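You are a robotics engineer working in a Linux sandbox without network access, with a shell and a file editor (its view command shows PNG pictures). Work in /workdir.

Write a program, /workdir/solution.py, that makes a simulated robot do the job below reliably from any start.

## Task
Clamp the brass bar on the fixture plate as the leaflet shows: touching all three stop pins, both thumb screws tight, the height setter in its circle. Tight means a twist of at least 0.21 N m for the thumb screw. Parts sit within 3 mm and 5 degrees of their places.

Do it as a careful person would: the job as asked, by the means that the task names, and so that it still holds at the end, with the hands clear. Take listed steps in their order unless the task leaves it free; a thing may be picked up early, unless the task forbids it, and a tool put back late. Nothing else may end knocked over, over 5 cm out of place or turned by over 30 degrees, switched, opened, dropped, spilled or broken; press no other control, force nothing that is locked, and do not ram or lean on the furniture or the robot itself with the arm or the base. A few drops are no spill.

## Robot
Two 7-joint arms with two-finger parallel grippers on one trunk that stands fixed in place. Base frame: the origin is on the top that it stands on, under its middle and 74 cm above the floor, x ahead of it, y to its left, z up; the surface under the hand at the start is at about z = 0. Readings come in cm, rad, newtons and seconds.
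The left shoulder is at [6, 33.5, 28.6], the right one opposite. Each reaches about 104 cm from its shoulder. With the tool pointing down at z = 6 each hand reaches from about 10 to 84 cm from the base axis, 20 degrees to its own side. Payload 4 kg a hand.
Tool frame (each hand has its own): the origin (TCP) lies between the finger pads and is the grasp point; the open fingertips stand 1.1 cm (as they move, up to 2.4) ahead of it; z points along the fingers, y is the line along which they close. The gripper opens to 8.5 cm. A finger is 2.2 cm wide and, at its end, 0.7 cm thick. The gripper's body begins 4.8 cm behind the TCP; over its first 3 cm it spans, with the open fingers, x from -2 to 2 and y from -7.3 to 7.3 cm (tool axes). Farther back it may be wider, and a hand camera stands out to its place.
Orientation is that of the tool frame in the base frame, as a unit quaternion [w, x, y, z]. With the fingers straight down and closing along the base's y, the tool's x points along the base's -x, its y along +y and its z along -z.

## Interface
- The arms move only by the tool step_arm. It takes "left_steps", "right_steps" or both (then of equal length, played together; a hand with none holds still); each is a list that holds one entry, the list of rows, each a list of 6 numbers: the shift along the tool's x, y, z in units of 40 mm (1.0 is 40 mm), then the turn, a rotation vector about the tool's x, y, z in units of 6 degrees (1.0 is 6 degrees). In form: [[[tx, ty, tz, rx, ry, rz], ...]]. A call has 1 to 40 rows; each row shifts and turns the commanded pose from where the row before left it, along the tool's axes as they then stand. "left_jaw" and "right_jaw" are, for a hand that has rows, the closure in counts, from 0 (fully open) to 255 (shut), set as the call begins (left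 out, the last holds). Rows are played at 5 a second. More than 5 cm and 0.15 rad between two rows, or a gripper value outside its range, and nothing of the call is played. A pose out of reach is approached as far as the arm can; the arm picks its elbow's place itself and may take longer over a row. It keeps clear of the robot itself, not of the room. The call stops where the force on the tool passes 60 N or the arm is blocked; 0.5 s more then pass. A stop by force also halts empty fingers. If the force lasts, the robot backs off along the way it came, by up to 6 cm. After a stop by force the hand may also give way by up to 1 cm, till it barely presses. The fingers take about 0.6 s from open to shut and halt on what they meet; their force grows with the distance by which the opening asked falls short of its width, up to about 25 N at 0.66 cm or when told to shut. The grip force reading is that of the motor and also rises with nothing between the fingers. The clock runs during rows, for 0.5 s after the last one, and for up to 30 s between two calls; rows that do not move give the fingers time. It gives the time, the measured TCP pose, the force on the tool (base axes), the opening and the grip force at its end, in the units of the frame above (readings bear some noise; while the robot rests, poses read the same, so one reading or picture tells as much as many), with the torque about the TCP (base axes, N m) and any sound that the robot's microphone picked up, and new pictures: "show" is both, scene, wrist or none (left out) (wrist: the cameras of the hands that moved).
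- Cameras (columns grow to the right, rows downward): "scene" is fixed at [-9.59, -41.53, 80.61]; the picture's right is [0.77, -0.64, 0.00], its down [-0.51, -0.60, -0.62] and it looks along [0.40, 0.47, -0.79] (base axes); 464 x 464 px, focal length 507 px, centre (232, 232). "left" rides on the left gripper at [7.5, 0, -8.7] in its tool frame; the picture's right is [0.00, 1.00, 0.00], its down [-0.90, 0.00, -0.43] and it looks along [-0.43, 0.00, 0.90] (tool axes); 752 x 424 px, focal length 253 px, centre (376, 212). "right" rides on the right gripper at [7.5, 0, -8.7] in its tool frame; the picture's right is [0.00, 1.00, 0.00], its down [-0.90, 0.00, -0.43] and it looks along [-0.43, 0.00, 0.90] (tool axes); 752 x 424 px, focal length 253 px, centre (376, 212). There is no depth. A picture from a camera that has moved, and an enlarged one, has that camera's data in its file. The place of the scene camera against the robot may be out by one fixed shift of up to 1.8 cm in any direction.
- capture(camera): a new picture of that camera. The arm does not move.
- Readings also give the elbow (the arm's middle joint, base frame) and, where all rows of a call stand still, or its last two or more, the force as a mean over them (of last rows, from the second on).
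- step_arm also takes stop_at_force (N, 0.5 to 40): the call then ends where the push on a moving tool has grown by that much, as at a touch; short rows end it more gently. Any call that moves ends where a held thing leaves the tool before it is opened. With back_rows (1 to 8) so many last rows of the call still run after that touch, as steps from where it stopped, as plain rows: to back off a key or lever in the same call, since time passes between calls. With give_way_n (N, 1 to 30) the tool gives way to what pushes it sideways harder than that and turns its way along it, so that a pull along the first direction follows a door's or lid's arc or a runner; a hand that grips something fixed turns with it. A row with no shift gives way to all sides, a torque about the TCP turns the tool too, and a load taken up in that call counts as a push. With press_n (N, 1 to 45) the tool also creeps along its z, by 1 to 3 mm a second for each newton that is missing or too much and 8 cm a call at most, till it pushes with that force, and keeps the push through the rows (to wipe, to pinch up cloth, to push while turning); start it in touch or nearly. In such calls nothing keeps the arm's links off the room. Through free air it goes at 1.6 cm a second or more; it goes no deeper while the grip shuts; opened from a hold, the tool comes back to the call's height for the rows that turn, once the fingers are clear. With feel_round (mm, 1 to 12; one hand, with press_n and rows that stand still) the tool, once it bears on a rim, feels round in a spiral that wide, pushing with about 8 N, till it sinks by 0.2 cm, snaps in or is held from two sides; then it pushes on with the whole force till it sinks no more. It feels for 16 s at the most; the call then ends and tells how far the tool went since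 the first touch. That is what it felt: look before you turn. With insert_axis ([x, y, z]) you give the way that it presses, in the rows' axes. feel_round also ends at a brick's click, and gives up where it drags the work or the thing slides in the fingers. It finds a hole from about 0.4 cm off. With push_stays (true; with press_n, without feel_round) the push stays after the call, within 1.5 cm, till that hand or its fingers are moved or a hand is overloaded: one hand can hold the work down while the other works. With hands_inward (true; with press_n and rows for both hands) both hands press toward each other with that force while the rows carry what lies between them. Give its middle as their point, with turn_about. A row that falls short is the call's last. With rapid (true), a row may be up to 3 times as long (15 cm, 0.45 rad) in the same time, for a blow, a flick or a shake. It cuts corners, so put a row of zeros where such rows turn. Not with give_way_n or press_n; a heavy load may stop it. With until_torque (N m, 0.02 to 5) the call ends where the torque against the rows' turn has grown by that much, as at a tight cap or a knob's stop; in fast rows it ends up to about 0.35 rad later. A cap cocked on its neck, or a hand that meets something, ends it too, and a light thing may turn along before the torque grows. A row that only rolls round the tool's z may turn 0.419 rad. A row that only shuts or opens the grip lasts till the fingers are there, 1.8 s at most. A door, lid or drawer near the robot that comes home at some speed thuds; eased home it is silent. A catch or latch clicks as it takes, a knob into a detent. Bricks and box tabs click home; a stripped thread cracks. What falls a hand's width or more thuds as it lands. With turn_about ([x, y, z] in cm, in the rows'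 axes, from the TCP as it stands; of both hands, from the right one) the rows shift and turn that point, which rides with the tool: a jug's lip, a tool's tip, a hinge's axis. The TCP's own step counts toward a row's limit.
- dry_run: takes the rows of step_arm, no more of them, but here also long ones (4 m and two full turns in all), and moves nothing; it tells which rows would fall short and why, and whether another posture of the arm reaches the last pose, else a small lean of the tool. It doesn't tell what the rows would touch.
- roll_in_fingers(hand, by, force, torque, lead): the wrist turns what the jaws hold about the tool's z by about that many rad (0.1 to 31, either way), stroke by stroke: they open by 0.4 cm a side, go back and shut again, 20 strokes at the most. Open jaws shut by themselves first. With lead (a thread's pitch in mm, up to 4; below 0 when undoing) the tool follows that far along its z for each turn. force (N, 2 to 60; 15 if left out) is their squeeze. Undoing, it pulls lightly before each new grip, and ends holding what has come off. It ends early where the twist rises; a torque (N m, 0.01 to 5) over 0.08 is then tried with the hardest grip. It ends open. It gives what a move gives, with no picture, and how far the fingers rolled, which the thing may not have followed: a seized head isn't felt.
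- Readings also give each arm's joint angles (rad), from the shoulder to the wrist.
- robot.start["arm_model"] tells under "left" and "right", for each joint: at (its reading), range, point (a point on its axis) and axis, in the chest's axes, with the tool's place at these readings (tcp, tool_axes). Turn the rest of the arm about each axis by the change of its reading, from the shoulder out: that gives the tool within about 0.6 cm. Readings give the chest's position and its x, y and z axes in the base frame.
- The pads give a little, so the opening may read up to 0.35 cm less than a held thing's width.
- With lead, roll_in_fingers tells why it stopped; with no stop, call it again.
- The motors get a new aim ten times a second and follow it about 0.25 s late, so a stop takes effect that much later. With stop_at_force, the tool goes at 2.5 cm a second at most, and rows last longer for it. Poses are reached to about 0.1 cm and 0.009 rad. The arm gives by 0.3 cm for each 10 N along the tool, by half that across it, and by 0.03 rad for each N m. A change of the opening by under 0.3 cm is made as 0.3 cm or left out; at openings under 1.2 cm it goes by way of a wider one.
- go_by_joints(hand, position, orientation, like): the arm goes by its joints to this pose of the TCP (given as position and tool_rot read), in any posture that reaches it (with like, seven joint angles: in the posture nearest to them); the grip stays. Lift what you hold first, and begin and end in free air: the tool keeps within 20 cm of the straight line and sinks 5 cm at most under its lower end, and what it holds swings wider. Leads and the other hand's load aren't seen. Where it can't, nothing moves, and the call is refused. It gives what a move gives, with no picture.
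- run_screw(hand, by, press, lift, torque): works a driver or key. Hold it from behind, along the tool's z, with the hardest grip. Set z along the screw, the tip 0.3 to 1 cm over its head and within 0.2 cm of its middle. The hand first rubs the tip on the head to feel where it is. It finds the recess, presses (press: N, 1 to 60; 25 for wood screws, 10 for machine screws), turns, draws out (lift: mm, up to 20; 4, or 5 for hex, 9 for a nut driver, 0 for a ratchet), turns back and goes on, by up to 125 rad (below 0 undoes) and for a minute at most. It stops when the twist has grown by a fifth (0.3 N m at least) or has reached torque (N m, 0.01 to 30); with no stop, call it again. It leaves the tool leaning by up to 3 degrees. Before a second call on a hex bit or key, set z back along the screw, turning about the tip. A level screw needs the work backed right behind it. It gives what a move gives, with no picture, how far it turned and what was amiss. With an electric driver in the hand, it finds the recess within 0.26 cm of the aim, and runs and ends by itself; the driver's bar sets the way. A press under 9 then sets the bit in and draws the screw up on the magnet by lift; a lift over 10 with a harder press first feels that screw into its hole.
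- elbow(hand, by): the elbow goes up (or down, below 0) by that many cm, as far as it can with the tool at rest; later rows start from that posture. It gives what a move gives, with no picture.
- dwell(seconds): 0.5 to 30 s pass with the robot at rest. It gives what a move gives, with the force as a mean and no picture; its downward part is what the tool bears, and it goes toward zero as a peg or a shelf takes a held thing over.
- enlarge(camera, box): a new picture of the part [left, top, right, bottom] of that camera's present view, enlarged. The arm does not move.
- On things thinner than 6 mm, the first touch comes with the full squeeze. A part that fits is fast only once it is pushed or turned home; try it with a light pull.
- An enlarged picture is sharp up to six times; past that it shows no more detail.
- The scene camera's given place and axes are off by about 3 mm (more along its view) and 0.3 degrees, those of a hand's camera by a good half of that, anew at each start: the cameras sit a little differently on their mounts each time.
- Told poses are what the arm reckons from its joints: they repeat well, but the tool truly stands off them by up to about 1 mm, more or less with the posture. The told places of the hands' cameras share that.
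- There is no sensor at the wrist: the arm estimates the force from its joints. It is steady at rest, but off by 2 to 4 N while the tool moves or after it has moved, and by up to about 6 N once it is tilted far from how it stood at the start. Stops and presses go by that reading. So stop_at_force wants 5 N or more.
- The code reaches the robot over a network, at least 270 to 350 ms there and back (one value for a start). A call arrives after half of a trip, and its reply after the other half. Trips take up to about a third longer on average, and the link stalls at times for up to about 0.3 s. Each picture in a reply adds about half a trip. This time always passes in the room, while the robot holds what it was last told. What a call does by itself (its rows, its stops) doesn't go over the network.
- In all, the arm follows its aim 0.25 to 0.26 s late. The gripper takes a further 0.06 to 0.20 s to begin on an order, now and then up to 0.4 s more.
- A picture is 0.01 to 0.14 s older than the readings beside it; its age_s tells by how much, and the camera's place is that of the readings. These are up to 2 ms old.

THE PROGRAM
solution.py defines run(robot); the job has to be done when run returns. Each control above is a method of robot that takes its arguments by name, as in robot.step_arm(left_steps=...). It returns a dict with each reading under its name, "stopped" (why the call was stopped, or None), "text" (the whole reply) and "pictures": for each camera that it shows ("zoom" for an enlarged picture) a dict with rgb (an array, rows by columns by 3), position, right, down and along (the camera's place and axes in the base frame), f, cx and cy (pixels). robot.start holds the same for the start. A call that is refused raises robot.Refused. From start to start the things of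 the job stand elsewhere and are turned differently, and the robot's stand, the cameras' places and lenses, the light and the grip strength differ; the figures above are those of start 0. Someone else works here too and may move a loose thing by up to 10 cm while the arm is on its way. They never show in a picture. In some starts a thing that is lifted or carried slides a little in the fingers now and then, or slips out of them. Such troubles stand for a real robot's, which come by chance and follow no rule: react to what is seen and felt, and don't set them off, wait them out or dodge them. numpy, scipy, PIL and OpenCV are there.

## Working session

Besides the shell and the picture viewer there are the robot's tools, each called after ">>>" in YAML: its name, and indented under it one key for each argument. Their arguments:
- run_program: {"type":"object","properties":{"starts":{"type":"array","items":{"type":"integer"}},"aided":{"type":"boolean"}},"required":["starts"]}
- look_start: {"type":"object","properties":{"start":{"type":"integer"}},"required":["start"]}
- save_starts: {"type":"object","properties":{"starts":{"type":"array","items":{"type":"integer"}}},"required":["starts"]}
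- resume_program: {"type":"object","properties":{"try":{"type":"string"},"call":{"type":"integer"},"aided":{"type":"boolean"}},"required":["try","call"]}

Start 0 reads:
time_s: 0.0
left_position: [41.58, 19.81, 31.89]
left_tool_rot: [0.0, -0.002, 1.0, -0.001]
left_contact_force: [0.0, 0.0, 0.0]
left_ft_torque: [0.0, 0.0, 0.0]
left_opening: 8.51
left_grip_force: 0.1
left_joint angles: [-0.07, 0.211, -0.52, 1.614, 0.106, 1.344, 2.674]
left_elbow: [14.41, 34.19, 69.79]
right_position: [42.61, -17.37, 30.31]
right_tool_rot: [0.0, 0.0, 1.0, 0.001]
right_contact_force: [0.0, 0.0, 0.0]
right_ft_torque: [0.0, 0.0, 0.0]
right_opening: 8.51
right_grip_force: 0.1
right_joint angles: [-0.183, 0.318, -0.785, 1.592, 0.229, 1.326, 2.508]
right_elbow: [18.39, -36.02, 68.7]
chest position: [-0.01, -0.01, 28.59]
chest axes: [[1.0, 0.0, 0.0], [0.0, 1.0, 0.0], [0.0, 0.0, 1.0]]
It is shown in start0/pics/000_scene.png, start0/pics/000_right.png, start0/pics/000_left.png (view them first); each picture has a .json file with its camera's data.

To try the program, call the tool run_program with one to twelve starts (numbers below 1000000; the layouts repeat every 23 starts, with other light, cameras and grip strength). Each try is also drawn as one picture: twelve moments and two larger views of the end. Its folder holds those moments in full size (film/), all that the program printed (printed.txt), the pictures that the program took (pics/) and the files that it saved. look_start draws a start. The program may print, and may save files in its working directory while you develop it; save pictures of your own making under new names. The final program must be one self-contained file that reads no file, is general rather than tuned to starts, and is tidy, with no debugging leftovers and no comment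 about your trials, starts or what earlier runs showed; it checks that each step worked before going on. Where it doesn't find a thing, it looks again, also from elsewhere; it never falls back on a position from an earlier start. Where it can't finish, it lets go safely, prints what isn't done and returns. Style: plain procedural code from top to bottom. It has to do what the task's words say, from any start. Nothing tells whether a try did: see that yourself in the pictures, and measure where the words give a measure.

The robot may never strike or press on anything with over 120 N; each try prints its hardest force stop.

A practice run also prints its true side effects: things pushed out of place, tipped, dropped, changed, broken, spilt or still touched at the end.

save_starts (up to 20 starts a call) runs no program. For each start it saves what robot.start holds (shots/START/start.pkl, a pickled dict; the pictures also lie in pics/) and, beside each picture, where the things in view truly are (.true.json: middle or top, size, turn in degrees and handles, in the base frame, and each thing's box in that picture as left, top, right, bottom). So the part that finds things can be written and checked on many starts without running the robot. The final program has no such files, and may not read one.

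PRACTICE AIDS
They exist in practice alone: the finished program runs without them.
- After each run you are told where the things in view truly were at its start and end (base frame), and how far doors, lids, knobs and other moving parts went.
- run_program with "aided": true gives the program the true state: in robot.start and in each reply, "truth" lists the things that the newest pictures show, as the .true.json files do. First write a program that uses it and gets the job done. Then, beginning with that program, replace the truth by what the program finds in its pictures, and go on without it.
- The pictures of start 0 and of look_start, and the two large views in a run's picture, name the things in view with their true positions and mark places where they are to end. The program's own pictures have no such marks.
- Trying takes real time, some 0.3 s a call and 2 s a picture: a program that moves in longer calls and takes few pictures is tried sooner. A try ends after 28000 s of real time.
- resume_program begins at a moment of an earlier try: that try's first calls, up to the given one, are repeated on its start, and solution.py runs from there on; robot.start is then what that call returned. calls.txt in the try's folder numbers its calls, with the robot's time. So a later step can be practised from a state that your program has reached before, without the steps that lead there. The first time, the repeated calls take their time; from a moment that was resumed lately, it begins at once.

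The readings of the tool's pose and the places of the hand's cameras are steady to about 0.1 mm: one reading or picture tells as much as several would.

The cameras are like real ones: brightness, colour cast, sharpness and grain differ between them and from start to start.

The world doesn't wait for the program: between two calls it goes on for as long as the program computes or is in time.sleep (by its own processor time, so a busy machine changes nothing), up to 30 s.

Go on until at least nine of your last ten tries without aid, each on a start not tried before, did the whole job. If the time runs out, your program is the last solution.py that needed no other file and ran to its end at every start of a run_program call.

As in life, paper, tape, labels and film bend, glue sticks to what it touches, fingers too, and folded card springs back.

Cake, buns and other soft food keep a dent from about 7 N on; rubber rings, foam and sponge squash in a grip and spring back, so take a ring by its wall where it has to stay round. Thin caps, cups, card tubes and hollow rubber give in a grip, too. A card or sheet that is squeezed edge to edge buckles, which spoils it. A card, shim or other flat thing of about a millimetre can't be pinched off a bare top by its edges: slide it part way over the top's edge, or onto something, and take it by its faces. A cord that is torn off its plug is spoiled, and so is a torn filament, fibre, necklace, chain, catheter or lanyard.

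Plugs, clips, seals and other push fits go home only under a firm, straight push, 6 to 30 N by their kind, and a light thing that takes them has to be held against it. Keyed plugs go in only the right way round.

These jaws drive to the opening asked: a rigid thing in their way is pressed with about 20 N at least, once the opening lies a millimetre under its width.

```bash
cd /workdir; ls -laR . | head -50; for f in start0/pics/*.json; do echo $f; cat $f; echo; done; nproc; free -g; python3 -c "import sys, cv2, scipy, numpy; print(sys.version, cv2.__version__, scipy.__version__, numpy.__version__)"
```

```text
.:
total 16
drwxr-xr-x  4 agent agent 4096 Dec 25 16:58 .
drwxr-xr-x 22 root  root  4096 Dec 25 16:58 ..
drwxr-xr-x  2 agent agent 4096 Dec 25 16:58 pics
drwxr-xr-x  3 agent agent 4096 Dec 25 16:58 start0

./pics:
total 8
drwxr-xr-x 2 agent agent 4096 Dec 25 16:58 .
drwxr-xr-x 4 agent agent 4096 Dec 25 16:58 ..

./start0:
total 12
drwxr-xr-x 3 agent agent 4096 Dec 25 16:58 .
drwxr-xr-x 4 agent agent 4096 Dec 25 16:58 ..
drwxr-xr-x 2 agent agent 4096 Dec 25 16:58 pics

./start0/pics:
total 1128
drwxr-xr-x 2 agent agent   4096 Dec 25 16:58 .
drwxr-xr-x 3 agent agent   4096 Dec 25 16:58 ..
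-rw-r--r-- 1 agent agent    194 Jan  1  1970 000_left.json
-rw-r--r-- 1 agent agent 366022 Jan  1  1970 000_left.png
-rw-r--r-- 1 agent agent    194 Jan  1  1970 000_right.json
-rw-r--r-- 1 agent agent 435868 Jan  1  1970 000_right.png
-rw-r--r-- 1 agent agent    193 Jan  1  1970 000_scene.json
-rw-r--r-- 1 agent agent 325887 Jan  1  1970 000_scene.png
start0/pics/000_left.json
{"position": [34.09, 19.83, 40.59], "right": [-0.0039, 1.0, -0.0029], "down": [0.9024, 0.0048, 0.4308], "along": [0.4308, -0.0009, -0.9024], "f": 252.9, "cx": 376.0, "cy": 212.0, "age_s": 0.045}
start0/pics/000_right.json
{"position": [35.07, -17.28, 39.01], "right": [0.0004, 1.0, 0.0002], "down": [0.9027, -0.0004, 0.4302], "along": [0.4302, -0.0001, -0.9027], "f": 252.9, "cx": 376.0, "cy": 212.0, "age_s": 0.053}
start0/pics/000_scene.json
{"position": [-9.59, -41.53, 80.61], "right": [0.7662, -0.6426, 0.0], "down": [-0.5057, -0.603, -0.617], "along": [0.3965, 0.4728, -0.787], "f": 507.1, "cx": 232.0, "cy": 232.0, "age_s": 0.038}
2
               total        used        free      shared  buff/cache   available
Mem:               3           0           3           0           0           3
Swap:              0           0           0
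3.13.15 (main, Aug  5 2026, 12:25:43) [GCC 15.3.0] 4.12.0 1.16.1 2.3.5
```

View /workdir/start0/pics/000_scene.png

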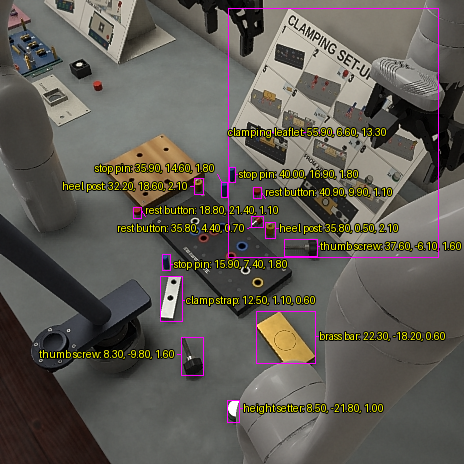

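View /workdir/start0/pics/000_right.png

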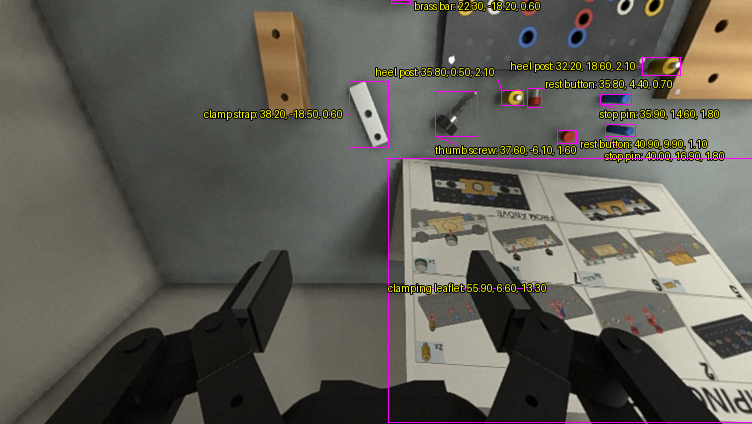

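View /workdir/start0/pics/000_left.png

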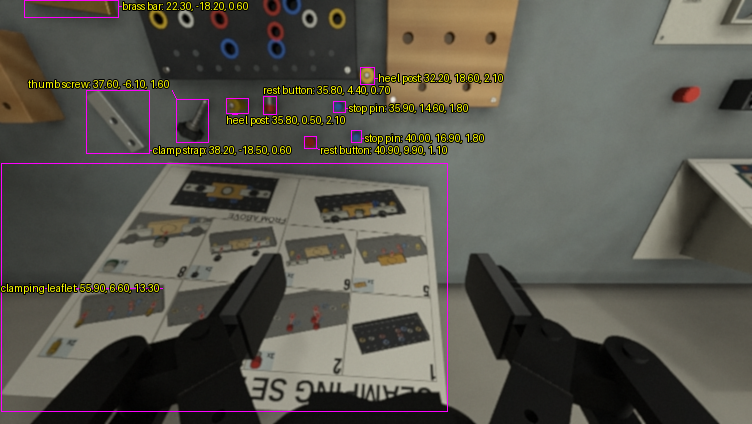

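>>> save_starts:
  starts: [0,1,2,3,4,5,6,7,8,9,10,11]

```text
shots/0: start.pkl, pics/000_scene.true.json, pics/000_right.true.json, pics/000_left.true.json
shots/1: start.pkl, pics/000_scene.true.json, pics/000_right.true.json, pics/000_left.true.json
shots/2: start.pkl, pics/000_scene.true.json, pics/000_right.true.json, pics/000_left.true.json
shots/3: start.pkl, pics/000_scene.true.json, pics/000_right.true.json, pics/000_left.true.json
shots/4: start.pkl, pics/000_scene.true.json, pics/000_right.true.json, pics/000_left.true.json
shots/5: start.pkl, pics/000_scene.true.json, pics/000_right.true.json, pics/000_left.true.json
shots/6: start.pkl, pics/000_scene.true.json, pics/000_right.true.json, pics/000_left.true.json
shots/7: start.pkl, pics/000_scene.true.json, pics/000_right.true.json, pics/000_left.true.json
shots/8: start.pkl, pics/000_scene.true.json, pics/000_right.true.json, pics/000_left.true.json
shots/9: start.pkl, pics/000_scene.true.json, pics/000_right.true.json, pics/000_left.true.json
shots/10: start.pkl, pics/000_scene.true.json, pics/000_right.true.json, pics/000_left.true.json
shots/11: start.pkl, pics/000_scene.true.json, pics/000_right.true.json, pics/000_left.true.json
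```

>>> look_start:
  start: 1

```text
time_s: 0.0
left_position: [46.82, 27.61, 28.0]
left_tool_rot: [0.0, 0.0, 1.0, 0.0]
left_contact_force: [0.0, 0.0, 0.0]
left_ft_torque: [0.0, 0.0, 0.0]
left_opening: 8.51
left_grip_force: 0.2
left_joint angles: [-0.394, 0.36, -0.726, 1.606, 0.248, 1.271, 2.768]
left_elbow: [19.1, 39.2, 68.1]
right_position: [44.79, -10.55, 26.48]
right_tool_rot: [0.0, 0.0, 1.0, 0.0]
right_contact_force: [0.0, 0.0, 0.0]
right_ft_torque: [0.0, 0.0, 0.0]
right_opening: 8.51
right_grip_force: 0.1
right_joint angles: [0.164, 0.422, -0.531, 1.525, 0.22, 1.253, 2.416]
right_elbow: [22.77, -30.92, 67.1]
chest position: [0.01, -0.02, 28.59]
chest axes: [[1.0, -0.0002, 0.0], [0.0002, 1.0, 0.0], [0.0, 0.0, 1.0]]
pictures: runs/002_start1/pics/000_scene.png, runs/002_start1/pics/000_right.png, runs/002_start1/pics/000_left.png
```

```bash
cd /workdir; ls -R shots/0 runs; cat shots/0/pics/000_scene.true.json; echo; cat shots/0/pics/000_right.true.json; echo;  cat shots/0/pics/000_left.true.json; python3 -c "
import pickle
d=pickle.load(open('shots/0/start.pkl','rb'))
for k,v in d.items():
    if k!='pictures': print(k, v)
print({k:list(v.keys()) for k,v in d['pictures'].items()})
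"
```

```text
runs:
002_start1

runs/002_start1:
pics

runs/002_start1/pics:
000_left.json
000_left.png
000_right.json
000_right.png
000_scene.json
000_scene.png

shots/0:
pics
start.pkl

shots/0/pics:
000_left.json
000_left.png
000_left.true.json
000_right.json
000_right.png
000_right.true.json
000_scene.json
000_scene.png
000_scene.true.json
{"time_s": 0.0, "things": [{"name": "rest button", "centre": [18.8, 21.4, 1.1], "size": [1.6, 1.6, 2.2], "yaw": 131.0, "tilt": 0, "foot_top_z": [0.0, 2.2], "box": [133, 207, 141, 218]}, {"name": "stop pin", "centre": [15.9, 7.4, 1.8], "size": [1.2, 1.2, 3.6], "yaw": 129.0, "tilt": 0, "foot_top_z": [0.0, 3.6], "box": [162, 254, 170, 270]}, {"name": "rest button", "centre": [35.8, 4.4, 0.7], "size": [1.6, 1.6, 2.2], "yaw": 79.0, "tilt": 75, "foot_top_z": [-0.6, 2.1], "box": [251, 216, 263, 227]}, {"name": "stop pin", "centre": [35.9, 14.6, 1.8], "size": [1.2, 1.2, 3.6], "yaw": 34.0, "tilt": 0, "foot_top_z": [0.0, 3.6], "box": [221, 182, 227, 197]}, {"name": "rest button", "centre": [40.9, 9.9, 1.1], "size": [1.6, 1.6, 2.2], "yaw": 30.0, "tilt": 0, "foot_top_z": [0.0, 2.2], "box": [253, 187, 261, 198]}, {"name": "stop pin", "centre": [40.0, 16.9, 1.8], "size": [1.2, 1.2, 3.6], "yaw": 1.0, "tilt": 0, "foot_top_z": [0.0, 3.6], "box": [229, 167, 235, 182]}, {"name": "brass bar", "centre": [22.3, -18.2, 0.6], "size": [10.0, 5.0, 1.2], "yaw": -97.0, "tilt": 0, "foot_top_z": [0.0, 1.2], "box": [256, 311, 315, 363]}, {"name": "heel post", "centre": [32.2, 18.6, 2.1], "size": [1.8, 1.8, 4.2], "yaw": -118.0, "tilt": 0, "foot_top_z": [0.0, 4.2], "box": [194, 178, 203, 194]}, {"name": "clamp strap", "centre": [12.5, 1.1, 0.6], "size": [8.6, 2.4, 1.2], "yaw": 44.0, "tilt": 0, "foot_top_z": [0.0, 1.2], "box": [160, 276, 182, 321]}, {"name": "heel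 post", "centre": [35.8, 0.5, 2.1], "size": [1.8, 1.8, 4.2], "yaw": 142.0, "tilt": 0, "foot_top_z": [0.0, 4.2], "box": [265, 222, 275, 238]}, {"name": "clamp strap", "centre": [38.2, -18.5, 0.6], "size": [8.6, 2.4, 1.2], "yaw": 23.0, "tilt": 0, "foot_top_z": [0.0, 1.2]}, {"name": "height setter", "centre": [8.5, -21.8, 1.0], "size": [3.0, 3.0, 2.0], "yaw": 27.0, "tilt": 0, "foot_top_z": [0.0, 2.0], "box": [227, 400, 239, 422]}, {"name": "thumb screw", "centre": [37.6, -6.1, 1.6], "size": [3.1, 3.1, 6.1], "yaw": 140.0, "tilt": 90, "foot_top_z": [0.0, 3.1], "box": [284, 239, 317, 256]}, {"name": "thumb screw", "centre": [8.3, -9.8, 1.6], "size": [3.1, 3.1, 6.1], "yaw": 72.0, "tilt": 90, "foot_top_z": [0.0, 3.1], "box": [181, 337, 203, 375]}, {"name": "clamping leaflet", "centre": [55.9, 6.6, 13.3], "size": [42.0, 19.3, 26.5], "yaw": -96.0, "tilt": 0, "foot_top_z": [0.0, 26.5], "box": [228, 8, 438, 257]}]}
{"time_s": 0.0, "things": [{"name": "rest button", "centre": [18.8, 21.4, 1.1], "size": [1.6, 1.6, 2.2], "yaw": 131.0, "tilt": 0, "foot_top_z": [0.0, 2.2]}, {"name": "stop pin", "centre": [15.9, 7.4, 1.8], "size": [1.2, 1.2, 3.6], "yaw": 129.0, "tilt": 0, "foot_top_z": [0.0, 3.6]}, {"name": "rest button", "centre": [35.8, 4.4, 0.7], "size": [1.6, 1.6, 2.2], "yaw": 79.0, "tilt": 75, "foot_top_z": [-0.6, 2.1], "box": [527, 88, 541, 107]}, {"name": "stop pin", "centre": [35.9, 14.6, 1.8], "size": [1.2, 1.2, 3.6], "yaw": 34.0, "tilt": 0, "foot_top_z": [0.0, 3.6], "box": [600, 94, 631, 104]}, {"name": "rest button", "centre": [40.9, 9.9, 1.1], "size": [1.6, 1.6, 2.2], "yaw": 30.0, "tilt": 0, "foot_top_z": [0.0, 2.2], "box": [557, 130, 576, 143]}, {"name": "stop pin", "centre": [40.0, 16.9, 1.8], "size": [1.2, 1.2, 3.6], "yaw": 1.0, "tilt": 0, "foot_top_z": [0.0, 3.6], "box": [605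, 124, 635, 136]}, {"name": "brass bar", "centre": [22.3, -18.2, 0.6], "size": [10.0, 5.0, 1.2], "yaw": -97.0, "tilt": 0, "foot_top_z": [0.0, 1.2], "box": [391, 0, 410, 3]}, {"name": "heel post", "centre": [32.2, 18.6, 2.1], "size": [1.8, 1.8, 4.2], "yaw": -118.0, "tilt": 0, "foot_top_z": [0.0, 4.2], "box": [642, 57, 680, 75]}, {"name": "clamp strap", "centre": [12.5, 1.1, 0.6], "size": [8.6, 2.4, 1.2], "yaw": 44.0, "tilt": 0, "foot_top_z": [0.0, 1.2]}, {"name": "heel post", "centre": [35.8, 0.5, 2.1], "size": [1.8, 1.8, 4.2], "yaw": 142.0, "tilt": 0, "foot_top_z": [0.0, 4.2], "box": [501, 90, 523, 105]}, {"name": "clamp strap", "centre": [38.2, -18.5, 0.6], "size": [8.6, 2.4, 1.2], "yaw": 23.0, "tilt": 0, "foot_top_z": [0.0, 1.2], "box": [349, 81, 388, 147]}, {"name": "height setter", "centre": [8.5, -21.8, 1.0], "size": [3.0, 3.0, 2.0], "yaw": 27.0, "tilt": 0, "foot_top_z": [0.0, 2.0]}, {"name": "thumb screw", "centre": [37.6, -6.1, 1.6], "size": [3.1, 3.1, 6.1], "yaw": 140.0, "tilt": 90, "foot_top_z": [0.0, 3.1], "box": [435, 91, 477, 136]}, {"name": "thumb screw", "centre": [8.3, -9.8, 1.6], "size": [3.1, 3.1, 6.1], "yaw": 72.0, "tilt": 90, "foot_top_z": [0.0, 3.1]}, {"name": "clamping leaflet", "centre": [55.9, 6.6, 13.3], "size": [42.0, 19.3, 26.5], "yaw": -96.0, "tilt": 0, "foot_top_z": [0.0, 26.5], "box": [388, 158, 752, 422]}]}
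{"time_s": 0.0, "things": [{"name": "rest button", "centre": [18.8, 21.4, 1.1], "size": [1.6, 1.6, 2.2], "yaw": 131.0, "tilt": 0, "foot_top_z": [0.0, 2.2]}, {"name": "stop pin", "centre": [15.9, 7.4, 1.8], "size": [1.2, 1.2, 3.6], "yaw": 129.0, "tilt": 0, "foot_top_z": [0.0, 3.6]}, {"name": "rest button", "centre": [35.8, 4.4, 0.7], "size": [1.6, 1.6, 2.2], "yaw": 79.0, "tilt": 75, "foot_top_z": [-0.6, 2.1], "box": [263, 96, 276, 114]}, {"name": "stop pin", "centre": [35.9, 14.6, 1.8], "size": [1.2, 1.2, 3.6], "yaw": 34.0, "tilt": 0, "foot_top_z": [0.0, 3.6], "box": [333, 101, 345, 112]}, {"name": "rest button", "centre": [40.9, 9.9, 1.1], "size": [1.6, 1.6, 2.2], "yaw": 30.0, "tilt": 0, "foot_top_z": [0.0, 2.2], "box": [304, 136, 316, 148]}, {"name": "stop pin", "centre": [40.0, 16.9, 1.8], "size": [1.2, 1.2, 3.6], "yaw": 1.0, "tilt": 0, "foot_top_z": [0.0, 3.6], "box": [351, 130, 361, 142]}, {"name": "brass bar", "centre": [22.3, -18.2, 0.6], "size": [10.0, 5.0, 1.2], "yaw": -97.0, "tilt": 0, "foot_top_z": [0.0, 1.2], "box": [24, 0, 118, 17]}, {"name": "heel post", "centre": [32.2, 18.6, 2.1], "size": [1.8, 1.8, 4.2], "yaw": -118.0, "tilt": 0, "foot_top_z": [0.0, 4.2], "box": [360, 67, 374, 84]}, {"name": "clamp strap", "centre": [12.5, 1.1, 0.6], "size": [8.6, 2.4, 1.2], "yaw": 44.0, "tilt": 0, "foot_top_z": [0.0, 1.2]}, {"name": "heel post", "centre": [35.8, 0.5, 2.1], "size": [1.8, 1.8, 4.2], "yaw": 142.0, "tilt": 0, "foot_top_z": [0.0, 4.2], "box": [226, 98, 248, 113]}, {"name": "clamp strap", "centre": [38.2, -18.5, 0.6], "size": [8.6, 2.4, 1.2], "yaw": 23.0, "tilt": 0, "foot_top_z": [0.0, 1.2], "box": [86, 90, 149, 153]}, {"name": "height setter", "centre": [8.5, -21.8, 1.0], "size": [3.0, 3.0, 2.0], "yaw": 27.0, "tilt": 0, "foot_top_z": [0.0, 2.0]}, {"name": "thumb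 screw", "centre": [37.6, -6.1, 1.6], "size": [3.1, 3.1, 6.1], "yaw": 140.0, "tilt": 90, "foot_top_z": [0.0, 3.1], "box": [176, 99, 208, 142]}, {"name": "thumb screw", "centre": [8.3, -9.8, 1.6], "size": [3.1, 3.1, 6.1], "yaw": 72.0, "tilt": 90, "foot_top_z": [0.0, 3.1]}, {"name": "clamping leaflet", "centre": [55.9, 6.6, 13.3], "size": [42.0, 19.3, 26.5], "yaw": -96.0, "tilt": 0, "foot_top_z": [0.0, 26.5], "box": [1, 163, 447, 411]}]}stopped None
text time_s: 0.0
left_position: [41.58, 19.81, 31.89]
left_tool_rot: [0.0, -0.002, 1.0, -0.001]
left_contact_force: [0.0, 0.0, 0.0]
left_ft_torque: [0.0, 0.0, 0.0]
left_opening: 8.51
left_grip_force: 0.1
left_joint angles: [-0.07, 0.211, -0.52, 1.614, 0.106, 1.344, 2.674]
left_elbow: [14.41, 34.19, 69.79]
right_position: [42.61, -17.37, 30.31]
right_tool_rot: [0.0, 0.0, 1.0, 0.001]
right_contact_force: [0.0, 0.0, 0.0]
right_ft_torque: [0.0, 0.0, 0.0]
right_opening: 8.51
right_grip_force: 0.1
right_joint angles: [-0.183, 0.318, -0.785, 1.592, 0.229, 1.326, 2.508]
right_elbow: [18.39, -36.02, 68.7]
chest position: [-0.01, -0.01, 28.59]
chest axes: [[1.0, 0.0, 0.0], [0.0, 1.0, 0.0], [0.0, 0.0, 1.0]]
time_s 0.0
left_position [41.58, 19.81, 31.89]
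left_tool_rot [0.0, -0.002, 1.0, -0.001]
left_contact_force [0.0, 0.0, 0.0]
left_ft_torque [0.0, 0.0, 0.0]
left_opening 8.51
left_grip_force 0.1
left_joint angles [-0.07, 0.211, -0.52, 1.614, 0.106, 1.344, 2.674]
left_elbow [14.41, 34.19, 69.79]
right_position [42.61, -17.37, 30.31]
right_tool_rot [0.0, 0.0, 1.0, 0.001]
right_contact_force [0.0, 0.0, 0.0]
right_ft_torque [0.0, 0.0, 0.0]
right_opening 8.51
right_grip_force 0.1
right_joint angles [-0.183, 0.318, -0.785, 1.592, 0.229, 1.326, 2.508]
right_elbow [18.39, -36.02, 68.7]
chest position [-0.01, -0.01, 28.59]
chest axes [[1.0, 0.0, 0.0], [0.0, 1.0, 0.0], [0.0, 0.0, 1.0]]
arm_model {'left': {'at': [-0.07016, 0.21118, -0.52063, 1.61373, 0.10612, 1.34355, 2.67315], 'range': [[-3.05433, 3.05433], [-2.19911, 2.19911], [-3.05433, 3.05433], [0.03491, 2.53073], [-3.05433, 3.05433], [-2.04204, 2.04204], [-3.05433, 3.05433]], 'point': [[6.0, 33.0, -12.83], [5.96, 33.54, 0.0], [10.32, 34.48, 20.57], [14.45, 34.22, 41.21], [32.34, 24.54, 36.61], [41.56, 19.89, 34.24], [41.56, 19.85, 17.5]], 'axis': [[0.0, 0.0, -1.0], [-0.0701, 0.9975, 0.0], [0.2092, 0.0147, 0.9778], [0.4244, 0.8995, -0.1043], [0.8712, -0.437, -0.2237], [0.4481, 0.894, -0.0011], [0.0009, -0.0017, -1.0]], 'slides': [False, False, False, False, False, False, False], 'tcp': [41.58, 19.82, 3.29], 'tool_axes': [[-1.0, -0.0038, -0.0009], [-0.0038, 1.0, -0.0017], [0.0009, -0.0017, -1.0]]}, 'right': {'at': [-0.18291, 0.31765, -0.78592, 1.59244, 0.22881, 1.32593, 2.50769], 'range': [[-3.05433, 3.05433], [-2.19911, 2.19911], [-3.05433, 3.05433], [0.03491, 2.53073], [-3.05433, 3.05433], [-2.04204, 2.04204], [-3.05433, 3.05433]], 'point': [[6.0, -33.0, -12.83], [5.9, -33.53, 0.0], [12.25, -35.35, 19.99], [18.37, -36.02, 40.12], [34.33, -23.52, 35.23], [42.6, -17.42, 32.68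], [42.6, -17.38, 15.93]], 'axis': [[0.0, 0.0, 1.0], [0.1818, 0.9833, 0.0], [-0.3071, 0.0568, -0.95], [-0.5324, 0.8172, 0.2209], [-0.7821, -0.5747, 0.2411], [-0.592, 0.806, 0.0008], [-0.0006, -0.0015, 1.0]], 'slides': [False, False, False, False, False, False, False], 'tcp': [42.61, -17.36, 1.73], 'tool_axes': [[-1.0, 0.0005, -0.0006], [0.0005, 1.0, 0.0015], [0.0006, 0.0015, -1.0]]}}
{'scene': ['position', 'right', 'down', 'along', 'f', 'cx', 'cy', 'age_s', 'rgb'], 'right': ['position', 'right', 'down', 'along', 'f', 'cx', 'cy', 'age_s', 'rgb'], 'left': ['position', 'right', 'down', 'along', 'f', 'cx', 'cy', 'age_s', 'rgb']}
```

View /workdir/runs/002_start1/pics/000_scene.png

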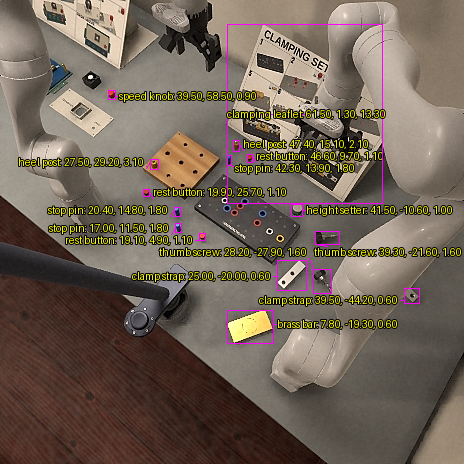

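```bash
cd /workdir; mkdir -p tools view; cat > tools/truths.py <<'E'
import json,sys,glob
for s in sys.argv[1:]:
    seen={}
    for c in ['scene','left','right']:
        for t in json.load(open(f'shots/{s}/pics/000_{c}.true.json'))['things']:
            seen[(t['name'],tuple(t['centre']))]=t
    print('start',s)
    for k in sorted(seen):
        t=seen[k]; print('   ',t['name'],t['centre'],t['size'],'yaw',t['yaw'],'tilt',t['tilt'],{a:b for a,b in t.items() if a not in('name','centre','size','yaw','tilt','box')})
E
python3 tools/truths.py 1 2 3 4 5 6 7 8 9 10 11 | sed 's/foot_top_z/z/' 
python3 -c "
from PIL import Image
for k in range(2):
    M=Image.new('RGB',(464*3*1,464*2))
    for i in range(6):
        M.paste(Image.open(f'shots/{k*6+i}/pics/000_scene.png'),(464*(i%3),464*(i//3)))
    M.save(f'view/m{k}.png')
"
```

```text
start 1
    brass bar [7.8, -19.3, 0.6] [10.0, 5.0, 1.2] yaw 147.0 tilt 0 {'z': [0.0, 1.2]}
    clamp strap [25.0, -20.0, 0.6] [8.6, 2.4, 1.2] yaw 173.0 tilt 0 {'z': [0.0, 1.2]}
    clamp strap [39.5, -44.2, 0.6] [8.6, 2.4, 1.2] yaw -102.0 tilt 0 {'z': [0.0, 1.2]}
    clamping leaflet [61.5, 1.3, 13.3] [42.0, 19.3, 26.5] yaw -92.0 tilt 0 {'z': [0.0, 26.5]}
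    heel post [27.5, 29.2, 3.1] [1.8, 1.8, 4.2] yaw 179.0 tilt 0 {'z': [1.0, 5.2]}
    heel post [47.4, 15.1, 2.1] [1.8, 1.8, 4.2] yaw 139.0 tilt 0 {'z': [0.0, 4.2]}
    height setter [41.5, -10.6, 1.0] [3.0, 3.0, 2.0] yaw -142.0 tilt 0 {'z': [0.0, 2.0]}
    rest button [19.1, 4.9, 1.1] [1.6, 1.6, 2.2] yaw -20.0 tilt 0 {'z': [0.0, 2.2]}
    rest button [19.9, 25.7, 1.1] [1.6, 1.6, 2.2] yaw -179.0 tilt 0 {'z': [0.0, 2.2]}
    rest button [46.6, 9.7, 1.1] [1.6, 1.6, 2.2] yaw -127.0 tilt 0 {'z': [0.0, 2.2]}
    speed knob [39.5, 58.5, 0.9] [2.0, 2.0, 1.8] yaw -90.0 tilt 0 {'z': [0.0, 1.8]}
    stop pin [17.0, 11.5, 1.8] [1.2, 1.2, 3.6] yaw 163.0 tilt 0 {'z': [0.0, 3.6]}
    stop pin [20.4, 14.8, 1.8] [1.2, 1.2, 3.6] yaw 28.0 tilt 0 {'z': [0.0, 3.6]}
    stop pin [42.3, 13.9, 1.8] [1.2, 1.2, 3.6] yaw -101.0 tilt 0 {'z': [0.0, 3.6]}
    thumb screw [28.2, -27.9, 1.6] [3.1, 3.1, 6.1] yaw -112.0 tilt 90 {'z': [0.0, 3.1]}
    thumb screw [39.3, -21.6, 1.6] [3.1, 3.1, 6.1] yaw -44.0 tilt 90 {'z': [0.0, 3.1]}
start 2
    brass bar [26.1, -45.7, 0.6] [10.0, 5.0, 1.2] yaw 14.0 tilt 0 {'z': [0.0, 1.2]}
    clamp strap [14.7, -9.9, 0.6] [8.6, 2.4, 1.2] yaw 136.0 tilt 0 {'z': [0.0, 1.2]}
    clamp strap [26.3, -34.2, 0.6] [8.6, 2.4, 1.2] yaw 42.0 tilt 0 {'z': [0.0, 1.2]}
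    clamping leaflet [58.5, 10.0, 13.3] [42.0, 19.3, 26.5] yaw -90.0 tilt 0 {'z': [0.0, 26.5]}
    heel post [37.1, 38.3, 2.1] [1.8, 1.8, 4.2] yaw 148.0 tilt 0 {'z': [0.0, 4.2]}
    heel post [41.8, 9.2, 2.1] [1.8, 1.8, 4.2] yaw -100.0 tilt 0 {'z': [0.0, 4.2]}
    height setter [55.9, -15.4, 1.0] [3.0, 3.0, 2.0] yaw 175.0 tilt 0 {'z': [0.0, 2.0]}
    rest button [40.7, 2.9, 1.1] [1.6, 1.6, 2.2] yaw -16.0 tilt 0 {'z': [0.0, 2.2]}
    rest button [43.4, -0.7, 1.1] [1.6, 1.6, 2.2] yaw 74.0 tilt 0 {'z': [0.0, 2.2]}
    rest button [44.9, 23.3, 1.1] [1.6, 1.6, 2.2] yaw 23.0 tilt 0 {'z': [0.0, 2.2]}
    stop pin [26.3, -15.1, 1.8] [1.2, 1.2, 3.6] yaw 33.0 tilt 0 {'z': [0.0, 3.6]}
    stop pin [45.7, 20.0, 1.8] [1.2, 1.2, 3.6] yaw -165.0 tilt 0 {'z': [0.0, 3.6]}
    thumb screw [32.6, -21.8, 1.6] [3.1, 3.1, 6.1] yaw 146.0 tilt 90 {'z': [0.0, 3.1]}
    thumb screw [38.2, -40.1, 1.6] [3.1, 3.1, 6.1] yaw 132.0 tilt 90 {'z': [0.0, 3.1]}
start 3
    brass bar [13.4, 9.3, 0.6] [10.0, 5.0, 1.2] yaw -78.0 tilt 0 {'z': [0.0, 1.2]}
    clamp strap [42.0, -12.2, 0.6] [8.6, 2.4, 1.2] yaw 174.0 tilt 0 {'z': [0.0, 1.2]}
    clamp strap [54.9, -16.1, 0.6] [8.6, 2.4, 1.2] yaw 0.0 tilt 0 {'z': [0.0, 1.2]}
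    clamping leaflet [59.2, 11.7, 13.3] [42.0, 19.3, 26.5] yaw -90.0 tilt 0 {'z': [0.0, 26.5]}
    heel post [21.5, 24.4, 2.1] [1.8, 1.8, 4.2] yaw 85.0 tilt 0 {'z': [0.0, 4.2]}
    heel post [42.4, 40.6, 2.1] [1.8, 1.8, 4.2] yaw -59.0 tilt 0 {'z': [0.0, 4.2]}
    height setter [16.2, -7.6, 1.0] [3.0, 3.0, 2.0] yaw -179.0 tilt 0 {'z': [0.0, 2.0]}
    rest button [9.7, 26.3, 1.1] [1.6, 1.6, 2.2] yaw 60.0 tilt 0 {'z': [0.0, 2.2]}
    rest button [20.1, 41.6, 1.1] [1.6, 1.6, 2.2] yaw -176.0 tilt 0 {'z': [0.0, 2.2]}
    rest button [42.8, 16.4, 1.1] [1.6, 1.6, 2.2] yaw -124.0 tilt 0 {'z': [0.0, 2.2]}
    speed knob [39.5, 68.5, 0.9] [2.0, 2.0, 1.8] yaw -90.0 tilt 0 {'z': [0.0, 1.8]}
    stop pin [20.3, 10.8, 1.8] [1.2, 1.2, 3.6] yaw 101.0 tilt 0 {'z': [0.0, 3.6]}
    stop pin [37.5, 25.4, 1.8] [1.2, 1.2, 3.6] yaw 146.0 tilt 0 {'z': [0.0, 3.6]}
    stop pin [42.9, 46.7, 1.8] [1.2, 1.2, 3.6] yaw -136.0 tilt 0 {'z': [0.0, 3.6]}
    thumb screw [14.7, -16.7, 1.6] [3.1, 3.1, 6.1] yaw -40.0 tilt 90 {'z': [0.0, 3.1]}
    thumb screw [31.2, -12.8, 1.6] [3.1, 3.1, 6.1] yaw -64.0 tilt 90 {'z': [0.0, 3.1]}
start 4
    brass bar [16.7, -26.9, 0.6] [10.0, 5.0, 1.2] yaw 91.0 tilt 0 {'z': [0.0, 1.2]}
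    clamp strap [40.4, -44.1, 0.6] [8.6, 2.4, 1.2] yaw 117.0 tilt 0 {'z': [0.0, 1.2]}
    clamp strap [44.3, 5.9, 0.6] [8.6, 2.4, 1.2] yaw 72.0 tilt 0 {'z': [0.0, 1.2]}
    clamping leaflet [59.6, -4.6, 13.3] [42.0, 19.3, 26.5] yaw -91.0 tilt 0 {'z': [0.0, 26.5]}
    heel post [21.5, 23.7, 2.1] [1.8, 1.8, 4.2] yaw 21.0 tilt 0 {'z': [0.0, 4.2]}
    heel post [33.1, 18.8, 3.1] [1.8, 1.8, 4.2] yaw -61.0 tilt 0 {'z': [1.0, 5.2]}
    height setter [41.3, -24.8, 1.0] [3.0, 3.0, 2.0] yaw 116.0 tilt 0 {'z': [0.0, 2.0]}
    rest button [19.3, 9.5, 1.1] [1.6, 1.6, 2.2] yaw -41.0 tilt 0 {'z': [0.0, 2.2]}
    rest button [46.4, 18.3, 1.1] [1.6, 1.6, 2.2] yaw 72.0 tilt 0 {'z': [0.0, 2.2]}
    rest button [47.0, 24.0, 1.1] [1.6, 1.6, 2.2] yaw -78.0 tilt 0 {'z': [0.0, 2.2]}
    speed knob [39.5, 58.5, 0.9] [2.0, 2.0, 1.8] yaw -90.0 tilt 0 {'z': [0.0, 1.8]}
    stop pin [22.0, 40.0, 1.8] [1.2, 1.2, 3.6] yaw 97.0 tilt 0 {'z': [0.0, 3.6]}
    stop pin [26.4, 15.6, 1.8] [1.2, 1.2, 3.6] yaw 169.0 tilt 0 {'z': [0.0, 3.6]}
    thumb screw [23.0, -41.7, 1.6] [3.1, 3.1, 6.1] yaw -73.0 tilt 90 {'z': [0.0, 3.1]}
    thumb screw [40.4, -13.0, 1.1] [3.1, 3.1, 6.1] yaw 13.0 tilt 76 {'z': [-1.5, 3.7]}
start 5
    brass bar [42.3, -35.9, 0.6] [10.0, 5.0, 1.2] yaw -164.0 tilt 0 {'z': [0.0, 1.2]}
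    clamp strap [31.8, -12.6, 0.6] [8.6, 2.4, 1.2] yaw -91.0 tilt 0 {'z': [0.0, 1.2]}
    clamp strap [51.6, -21.6, 0.6] [8.6, 2.4, 1.2] yaw 162.0 tilt 0 {'z': [0.0, 1.2]}
    clamping leaflet [59.0, 11.7, 13.3] [42.0, 19.3, 26.5] yaw -88.0 tilt 0 {'z': [0.0, 26.5]}
    heel post [43.7, 15.3, 2.1] [1.8, 1.8, 4.2] yaw 58.0 tilt 0 {'z': [0.0, 4.2]}
    heel post [43.8, 19.3, 2.1] [1.8, 1.8, 4.2] yaw 67.0 tilt 0 {'z': [0.0, 4.2]}
    height setter [25.7, -24.5, 1.0] [3.0, 3.0, 2.0] yaw -40.0 tilt 0 {'z': [0.0, 2.0]}
    rest button [18.9, 16.0, 1.1] [1.6, 1.6, 2.2] yaw -128.0 tilt 0 {'z': [0.0, 2.2]}
    rest button [26.7, 43.2, 1.1] [1.6, 1.6, 2.2] yaw -134.0 tilt 0 {'z': [0.0, 2.2]}
    rest button [44.8, 34.6, 1.1] [1.6, 1.6, 2.2] yaw 24.0 tilt 0 {'z': [0.0, 2.2]}
    stop pin [25.1, 47.1, 1.8] [1.2, 1.2, 3.6] yaw -138.0 tilt 0 {'z': [0.0, 3.6]}
    stop pin [40.3, 44.5, 0.6] [1.2, 1.2, 3.6] yaw 0.0 tilt 90 {'z': [-0.2, 1.4]}
    stop pin [45.3, 27.8, 1.8] [1.2, 1.2, 3.6] yaw 50.0 tilt 0 {'z': [0.0, 3.6]}
    thumb screw [16.1, -26.9, 1.6] [3.1, 3.1, 6.1] yaw 79.0 tilt 90 {'z': [0.0, 3.1]}
    thumb screw [42.7, 9.3, 1.6] [3.1, 3.1, 6.1] yaw -39.0 tilt 90 {'z': [0.0, 3.1]}
start 6
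    brass bar [29.6, -22.7, 0.6] [10.0, 5.0, 1.2] yaw -89.0 tilt 0 {'z': [0.0, 1.2]}
    clamp strap [17.1, -4.3, 0.6] [8.6, 2.4, 1.2] yaw 147.0 tilt 0 {'z': [0.0, 1.2]}
    clamp strap [38.3, -25.5, 0.6] [8.6, 2.4, 1.2] yaw -112.0 tilt 0 {'z': [0.0, 1.2]}
    clamping leaflet [56.1, -6.5, 13.3] [42.0, 19.3, 26.5] yaw -92.0 tilt 0 {'z': [0.0, 26.5]}
    heel post [12.7, 21.2, 2.1] [1.8, 1.8, 4.2] yaw -166.0 tilt 0 {'z': [0.0, 4.2]}
    heel post [34.4, 35.8, 2.1] [1.8, 1.8, 4.2] yaw 55.0 tilt 0 {'z': [0.0, 4.2]}
    height setter [11.2, -26.2, 1.0] [3.0, 3.0, 2.0] yaw 19.0 tilt 0 {'z': [0.0, 2.0]}
    rest button [15.9, 29.3, 1.1] [1.6, 1.6, 2.2] yaw -114.0 tilt 0 {'z': [0.0, 2.2]}
    rest button [16.0, 5.3, 1.1] [1.6, 1.6, 2.2] yaw 169.0 tilt 0 {'z': [0.0, 2.2]}
    rest button [28.3, 36.4, 1.1] [1.6, 1.6, 2.2] yaw -40.0 tilt 180 {'z': [0.0, 2.2]}
    stop pin [41.7, 17.8, 1.8] [1.2, 1.2, 3.6] yaw 61.0 tilt 0 {'z': [0.0, 3.6]}
    stop pin [48.3, 23.4, 1.8] [1.2, 1.2, 3.6] yaw 90.0 tilt 0 {'z': [0.0, 3.6]}
    stop pin [57.2, 23.2, 1.8] [1.2, 1.2, 3.6] yaw -28.0 tilt 0 {'z': [0.0, 3.6]}
    thumb screw [5.3, -18.2, 1.6] [3.1, 3.1, 6.1] yaw -7.0 tilt 90 {'z': [0.0, 3.1]}
    thumb screw [40.2, -42.3, 1.6] [3.1, 3.1, 6.1] yaw -171.0 tilt 90 {'z': [0.0, 3.1]}
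start 7
    brass bar [30.1, -52.8, 0.6] [10.0, 5.0, 1.2] yaw -3.0 tilt 0 {'z': [0.0, 1.2]}
    clamp strap [27.4, -29.2, 0.6] [8.6, 2.4, 1.2] yaw -17.0 tilt 0 {'z': [0.0, 1.2]}
    clamp strap [44.8, -31.5, 0.6] [8.6, 2.4, 1.2] yaw 59.0 tilt 0 {'z': [0.0, 1.2]}
    clamping leaflet [61.5, -10.2, 13.3] [42.0, 19.3, 26.5] yaw -86.0 tilt 0 {'z': [0.0, 26.5]}
    heel post [12.3, 19.3, 2.1] [1.8, 1.8, 4.2] yaw 116.0 tilt 0 {'z': [0.0, 4.2]}
    heel post [33.6, 4.5, 2.1] [1.8, 1.8, 4.2] yaw 36.0 tilt 0 {'z': [0.0, 4.2]}
    height setter [14.3, -36.3, 1.0] [3.0, 3.0, 2.0] yaw -40.0 tilt 0 {'z': [0.0, 2.0]}
    rest button [14.7, 9.8, 1.1] [1.6, 1.6, 2.2] yaw 143.0 tilt 0 {'z': [0.0, 2.2]}
    rest button [20.4, -0.6, 1.1] [1.6, 1.6, 2.2] yaw -111.0 tilt 0 {'z': [0.0, 2.2]}
    rest button [45.7, 16.4, 1.1] [1.6, 1.6, 2.2] yaw 110.0 tilt 0 {'z': [0.0, 2.2]}
    stop pin [5.1, 9.4, 1.8] [1.2, 1.2, 3.6] yaw 60.0 tilt 0 {'z': [0.0, 3.6]}
    stop pin [21.8, 8.5, 0.6] [1.2, 1.2, 3.6] yaw -66.0 tilt 90 {'z': [-0.2, 1.4]}
    stop pin [50.1, 25.9, 1.8] [1.2, 1.2, 3.6] yaw 167.0 tilt 0 {'z': [0.0, 3.6]}
    thumb screw [37.6, -35.8, 1.6] [3.1, 3.1, 6.1] yaw -95.0 tilt 90 {'z': [0.0, 3.1]}
    thumb screw [47.8, -44.6, 1.6] [3.1, 3.1, 6.1] yaw -37.0 tilt 90 {'z': [0.0, 3.1]}
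start 8
    brass bar [22.7, -46.3, 0.6] [10.0, 5.0, 1.2] yaw -79.0 tilt 0 {'z': [0.0, 1.2]}
    clamp strap [42.3, -24.6, 0.6] [8.6, 2.4, 1.2] yaw -122.0 tilt 0 {'z': [0.0, 1.2]}
    clamp strap [48.3, -49.9, 0.6] [8.6, 2.4, 1.2] yaw -82.0 tilt 0 {'z': [0.0, 1.2]}
    clamping leaflet [62.2, -16.3, 13.3] [42.0, 19.3, 26.5] yaw -91.0 tilt 0 {'z': [0.0, 26.5]}
    heel post [49.2, 0.9, 2.1] [1.8, 1.8, 4.2] yaw 155.0 tilt 0 {'z': [0.0, 4.2]}
    heel post [49.2, 10.7, 2.1] [1.8, 1.8, 4.2] yaw -30.0 tilt 0 {'z': [0.0, 4.2]}
    height setter [12.3, -10.1, 1.0] [3.0, 3.0, 2.0] yaw 112.0 tilt 0 {'z': [0.0, 2.0]}
    rest button [9.4, 17.7, 1.1] [1.6, 1.6, 2.2] yaw -45.0 tilt 0 {'z': [0.0, 2.2]}
    rest button [13.7, -2.0, 1.1] [1.6, 1.6, 2.2] yaw -177.0 tilt 0 {'z': [0.0, 2.2]}
    rest button [19.0, -12.1, 1.1] [1.6, 1.6, 2.2] yaw 119.0 tilt 180 {'z': [0.0, 2.2]}
    stop pin [10.1, 9.8, 1.8] [1.2, 1.2, 3.6] yaw -126.0 tilt 0 {'z': [0.0, 3.6]}
    stop pin [16.6, 24.6, 1.8] [1.2, 1.2, 3.6] yaw 172.0 tilt 0 {'z': [0.0, 3.6]}
    stop pin [47.1, 15.1, 1.8] [1.2, 1.2, 3.6] yaw 150.0 tilt 0 {'z': [0.0, 3.6]}
    thumb screw [17.1, -33.1, 1.6] [3.1, 3.1, 6.1] yaw -73.0 tilt 90 {'z': [0.0, 3.1]}
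    thumb screw [32.4, -32.4, 1.6] [3.1, 3.1, 6.1] yaw 13.0 tilt 90 {'z': [0.0, 3.1]}
start 9
    brass bar [17.7, -30.8, 0.6] [10.0, 5.0, 1.2] yaw -172.0 tilt 0 {'z': [0.0, 1.2]}
    clamp strap [-4.4, -42.6, 0.6] [8.6, 2.4, 1.2] yaw -86.0 tilt 0 {'z': [0.0, 1.2]}
    clamp strap [34.9, -24.5, 0.6] [8.6, 2.4, 1.2] yaw -19.0 tilt 0 {'z': [0.0, 1.2]}
    clamping leaflet [52.0, -9.5, 13.3] [42.0, 19.3, 26.5] yaw -93.0 tilt 0 {'z': [0.0, 26.5]}
    heel post [23.0, 24.7, 2.1] [1.8, 1.8, 4.2] yaw -123.0 tilt 0 {'z': [0.0, 4.2]}
    heel post [24.2, -14.0, 2.9] [1.8, 1.8, 4.2] yaw 40.0 tilt 0 {'z': [0.8, 5.0]}
    height setter [33.5, -50.6, 1.0] [3.0, 3.0, 2.0] yaw 30.0 tilt 0 {'z': [0.0, 2.0]}
    rest button [27.5, 5.3, 1.1] [1.6, 1.6, 2.2] yaw -118.0 tilt 0 {'z': [0.0, 2.2]}
    rest button [31.4, -18.8, 1.1] [1.6, 1.6, 2.2] yaw 168.0 tilt 0 {'z': [0.0, 2.2]}
    rest button [37.5, -10.0, 1.1] [1.6, 1.6, 2.2] yaw -62.0 tilt 0 {'z': [0.0, 2.2]}
    stop pin [9.2, -19.2, 1.8] [1.2, 1.2, 3.6] yaw 48.0 tilt 0 {'z': [0.0, 3.6]}
    stop pin [34.0, 1.9, 1.8] [1.2, 1.2, 3.6] yaw -130.0 tilt 0 {'z': [0.0, 3.6]}
    stop pin [41.6, 15.3, 1.8] [1.2, 1.2, 3.6] yaw 89.0 tilt 0 {'z': [0.0, 3.6]}
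    thumb screw [8.6, -13.6, 1.6] [3.1, 3.1, 6.1] yaw 5.0 tilt 90 {'z': [0.0, 3.1]}
start 10
    brass bar [19.6, -23.0, 0.6] [10.0, 5.0, 1.2] yaw -151.0 tilt 0 {'z': [0.0, 1.2]}
    clamp strap [17.3, -4.8, 0.6] [8.6, 2.4, 1.2] yaw -32.0 tilt 0 {'z': [0.0, 1.2]}
    clamp strap [34.1, -32.5, 0.6] [8.6, 2.4, 1.2] yaw -156.0 tilt 0 {'z': [0.0, 1.2]}
    clamping leaflet [56.7, 11.7, 13.3] [42.0, 19.3, 26.5] yaw -91.0 tilt 0 {'z': [0.0, 26.5]}
    heel post [20.4, 18.6, 2.1] [1.8, 1.8, 4.2] yaw -2.0 tilt 0 {'z': [0.0, 4.2]}
    heel post [32.6, 50.6, 2.1] [1.8, 1.8, 4.2] yaw -82.0 tilt 0 {'z': [0.0, 4.2]}
    height setter [29.8, -16.7, 1.0] [3.0, 3.0, 2.0] yaw 126.0 tilt 0 {'z': [0.0, 2.0]}
    rest button [12.5, 15.3, 1.1] [1.6, 1.6, 2.2] yaw 157.0 tilt 0 {'z': [0.0, 2.2]}
    rest button [20.3, 2.4, 1.1] [1.6, 1.6, 2.2] yaw -159.0 tilt 0 {'z': [0.0, 2.2]}
    rest button [26.7, 43.2, 1.1] [1.6, 1.6, 2.2] yaw 30.0 tilt 0 {'z': [0.0, 2.2]}
    stop pin [39.8, 13.2, 0.6] [1.2, 1.2, 3.6] yaw -103.0 tilt 90 {'z': [-0.2, 1.5]}
    stop pin [40.8, 21.8, 1.8] [1.2, 1.2, 3.6] yaw -28.0 tilt 0 {'z': [0.0, 3.6]}
    stop pin [44.6, 17.0, 0.6] [1.2, 1.2, 3.6] yaw 115.0 tilt 90 {'z': [-0.2, 1.4]}
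    thumb screw [39.8, -3.3, 1.6] [3.1, 3.1, 6.1] yaw -124.0 tilt 90 {'z': [0.0, 3.1]}
    thumb screw [44.6, -16.4, 1.6] [3.1, 3.1, 6.1] yaw -104.0 tilt 90 {'z': [0.0, 3.1]}
start 11
    brass bar [12.6, -22.4, 0.6] [10.0, 5.0, 1.2] yaw -97.0 tilt 0 {'z': [0.0, 1.2]}
    clamp strap [41.6, -45.0, 0.6] [8.6, 2.4, 1.2] yaw -122.0 tilt 0 {'z': [0.0, 1.2]}
    clamp strap [41.6, -2.3, 0.6] [8.6, 2.4, 1.2] yaw -78.0 tilt 0 {'z': [0.0, 1.2]}
    clamping leaflet [56.8, -8.7, 13.3] [42.0, 19.3, 26.5] yaw -88.0 tilt 0 {'z': [0.0, 26.5]}
    heel post [10.2, -2.8, 2.1] [1.8, 1.8, 4.2] yaw -26.0 tilt 0 {'z': [0.0, 4.2]}
    heel post [25.0, 14.8, 2.1] [1.8, 1.8, 4.2] yaw 158.0 tilt 0 {'z': [0.0, 4.2]}
    height setter [38.1, -25.8, 1.0] [3.0, 3.0, 2.0] yaw -92.0 tilt 0 {'z': [0.0, 2.0]}
    rest button [3.4, 19.8, 1.1] [1.6, 1.6, 2.2] yaw 127.0 tilt 0 {'z': [0.0, 2.2]}
    rest button [14.6, 14.0, 1.1] [1.6, 1.6, 2.2] yaw -124.0 tilt 0 {'z': [0.0, 2.2]}
    rest button [38.8, 7.1, 1.1] [1.6, 1.6, 2.2] yaw -26.0 tilt 0 {'z': [0.0, 2.2]}
    stop pin [15.0, 5.9, 1.8] [1.2, 1.2, 3.6] yaw -86.0 tilt 0 {'z': [0.0, 3.6]}
    stop pin [39.7, 28.0, 1.8] [1.2, 1.2, 3.6] yaw 179.0 tilt 0 {'z': [0.0, 3.6]}
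    stop pin [43.1, 14.1, 1.8] [1.2, 1.2, 3.6] yaw 75.0 tilt 0 {'z': [0.0, 3.6]}
    thumb screw [15.6, -36.2, 1.6] [3.1, 3.1, 6.1] yaw -159.0 tilt 90 {'z': [0.0, 3.1]}
    thumb screw [21.5, -27.5, 1.6] [3.1, 3.1, 6.1] yaw -102.0 tilt 90 {'z': [0.0, 3.1]}
```

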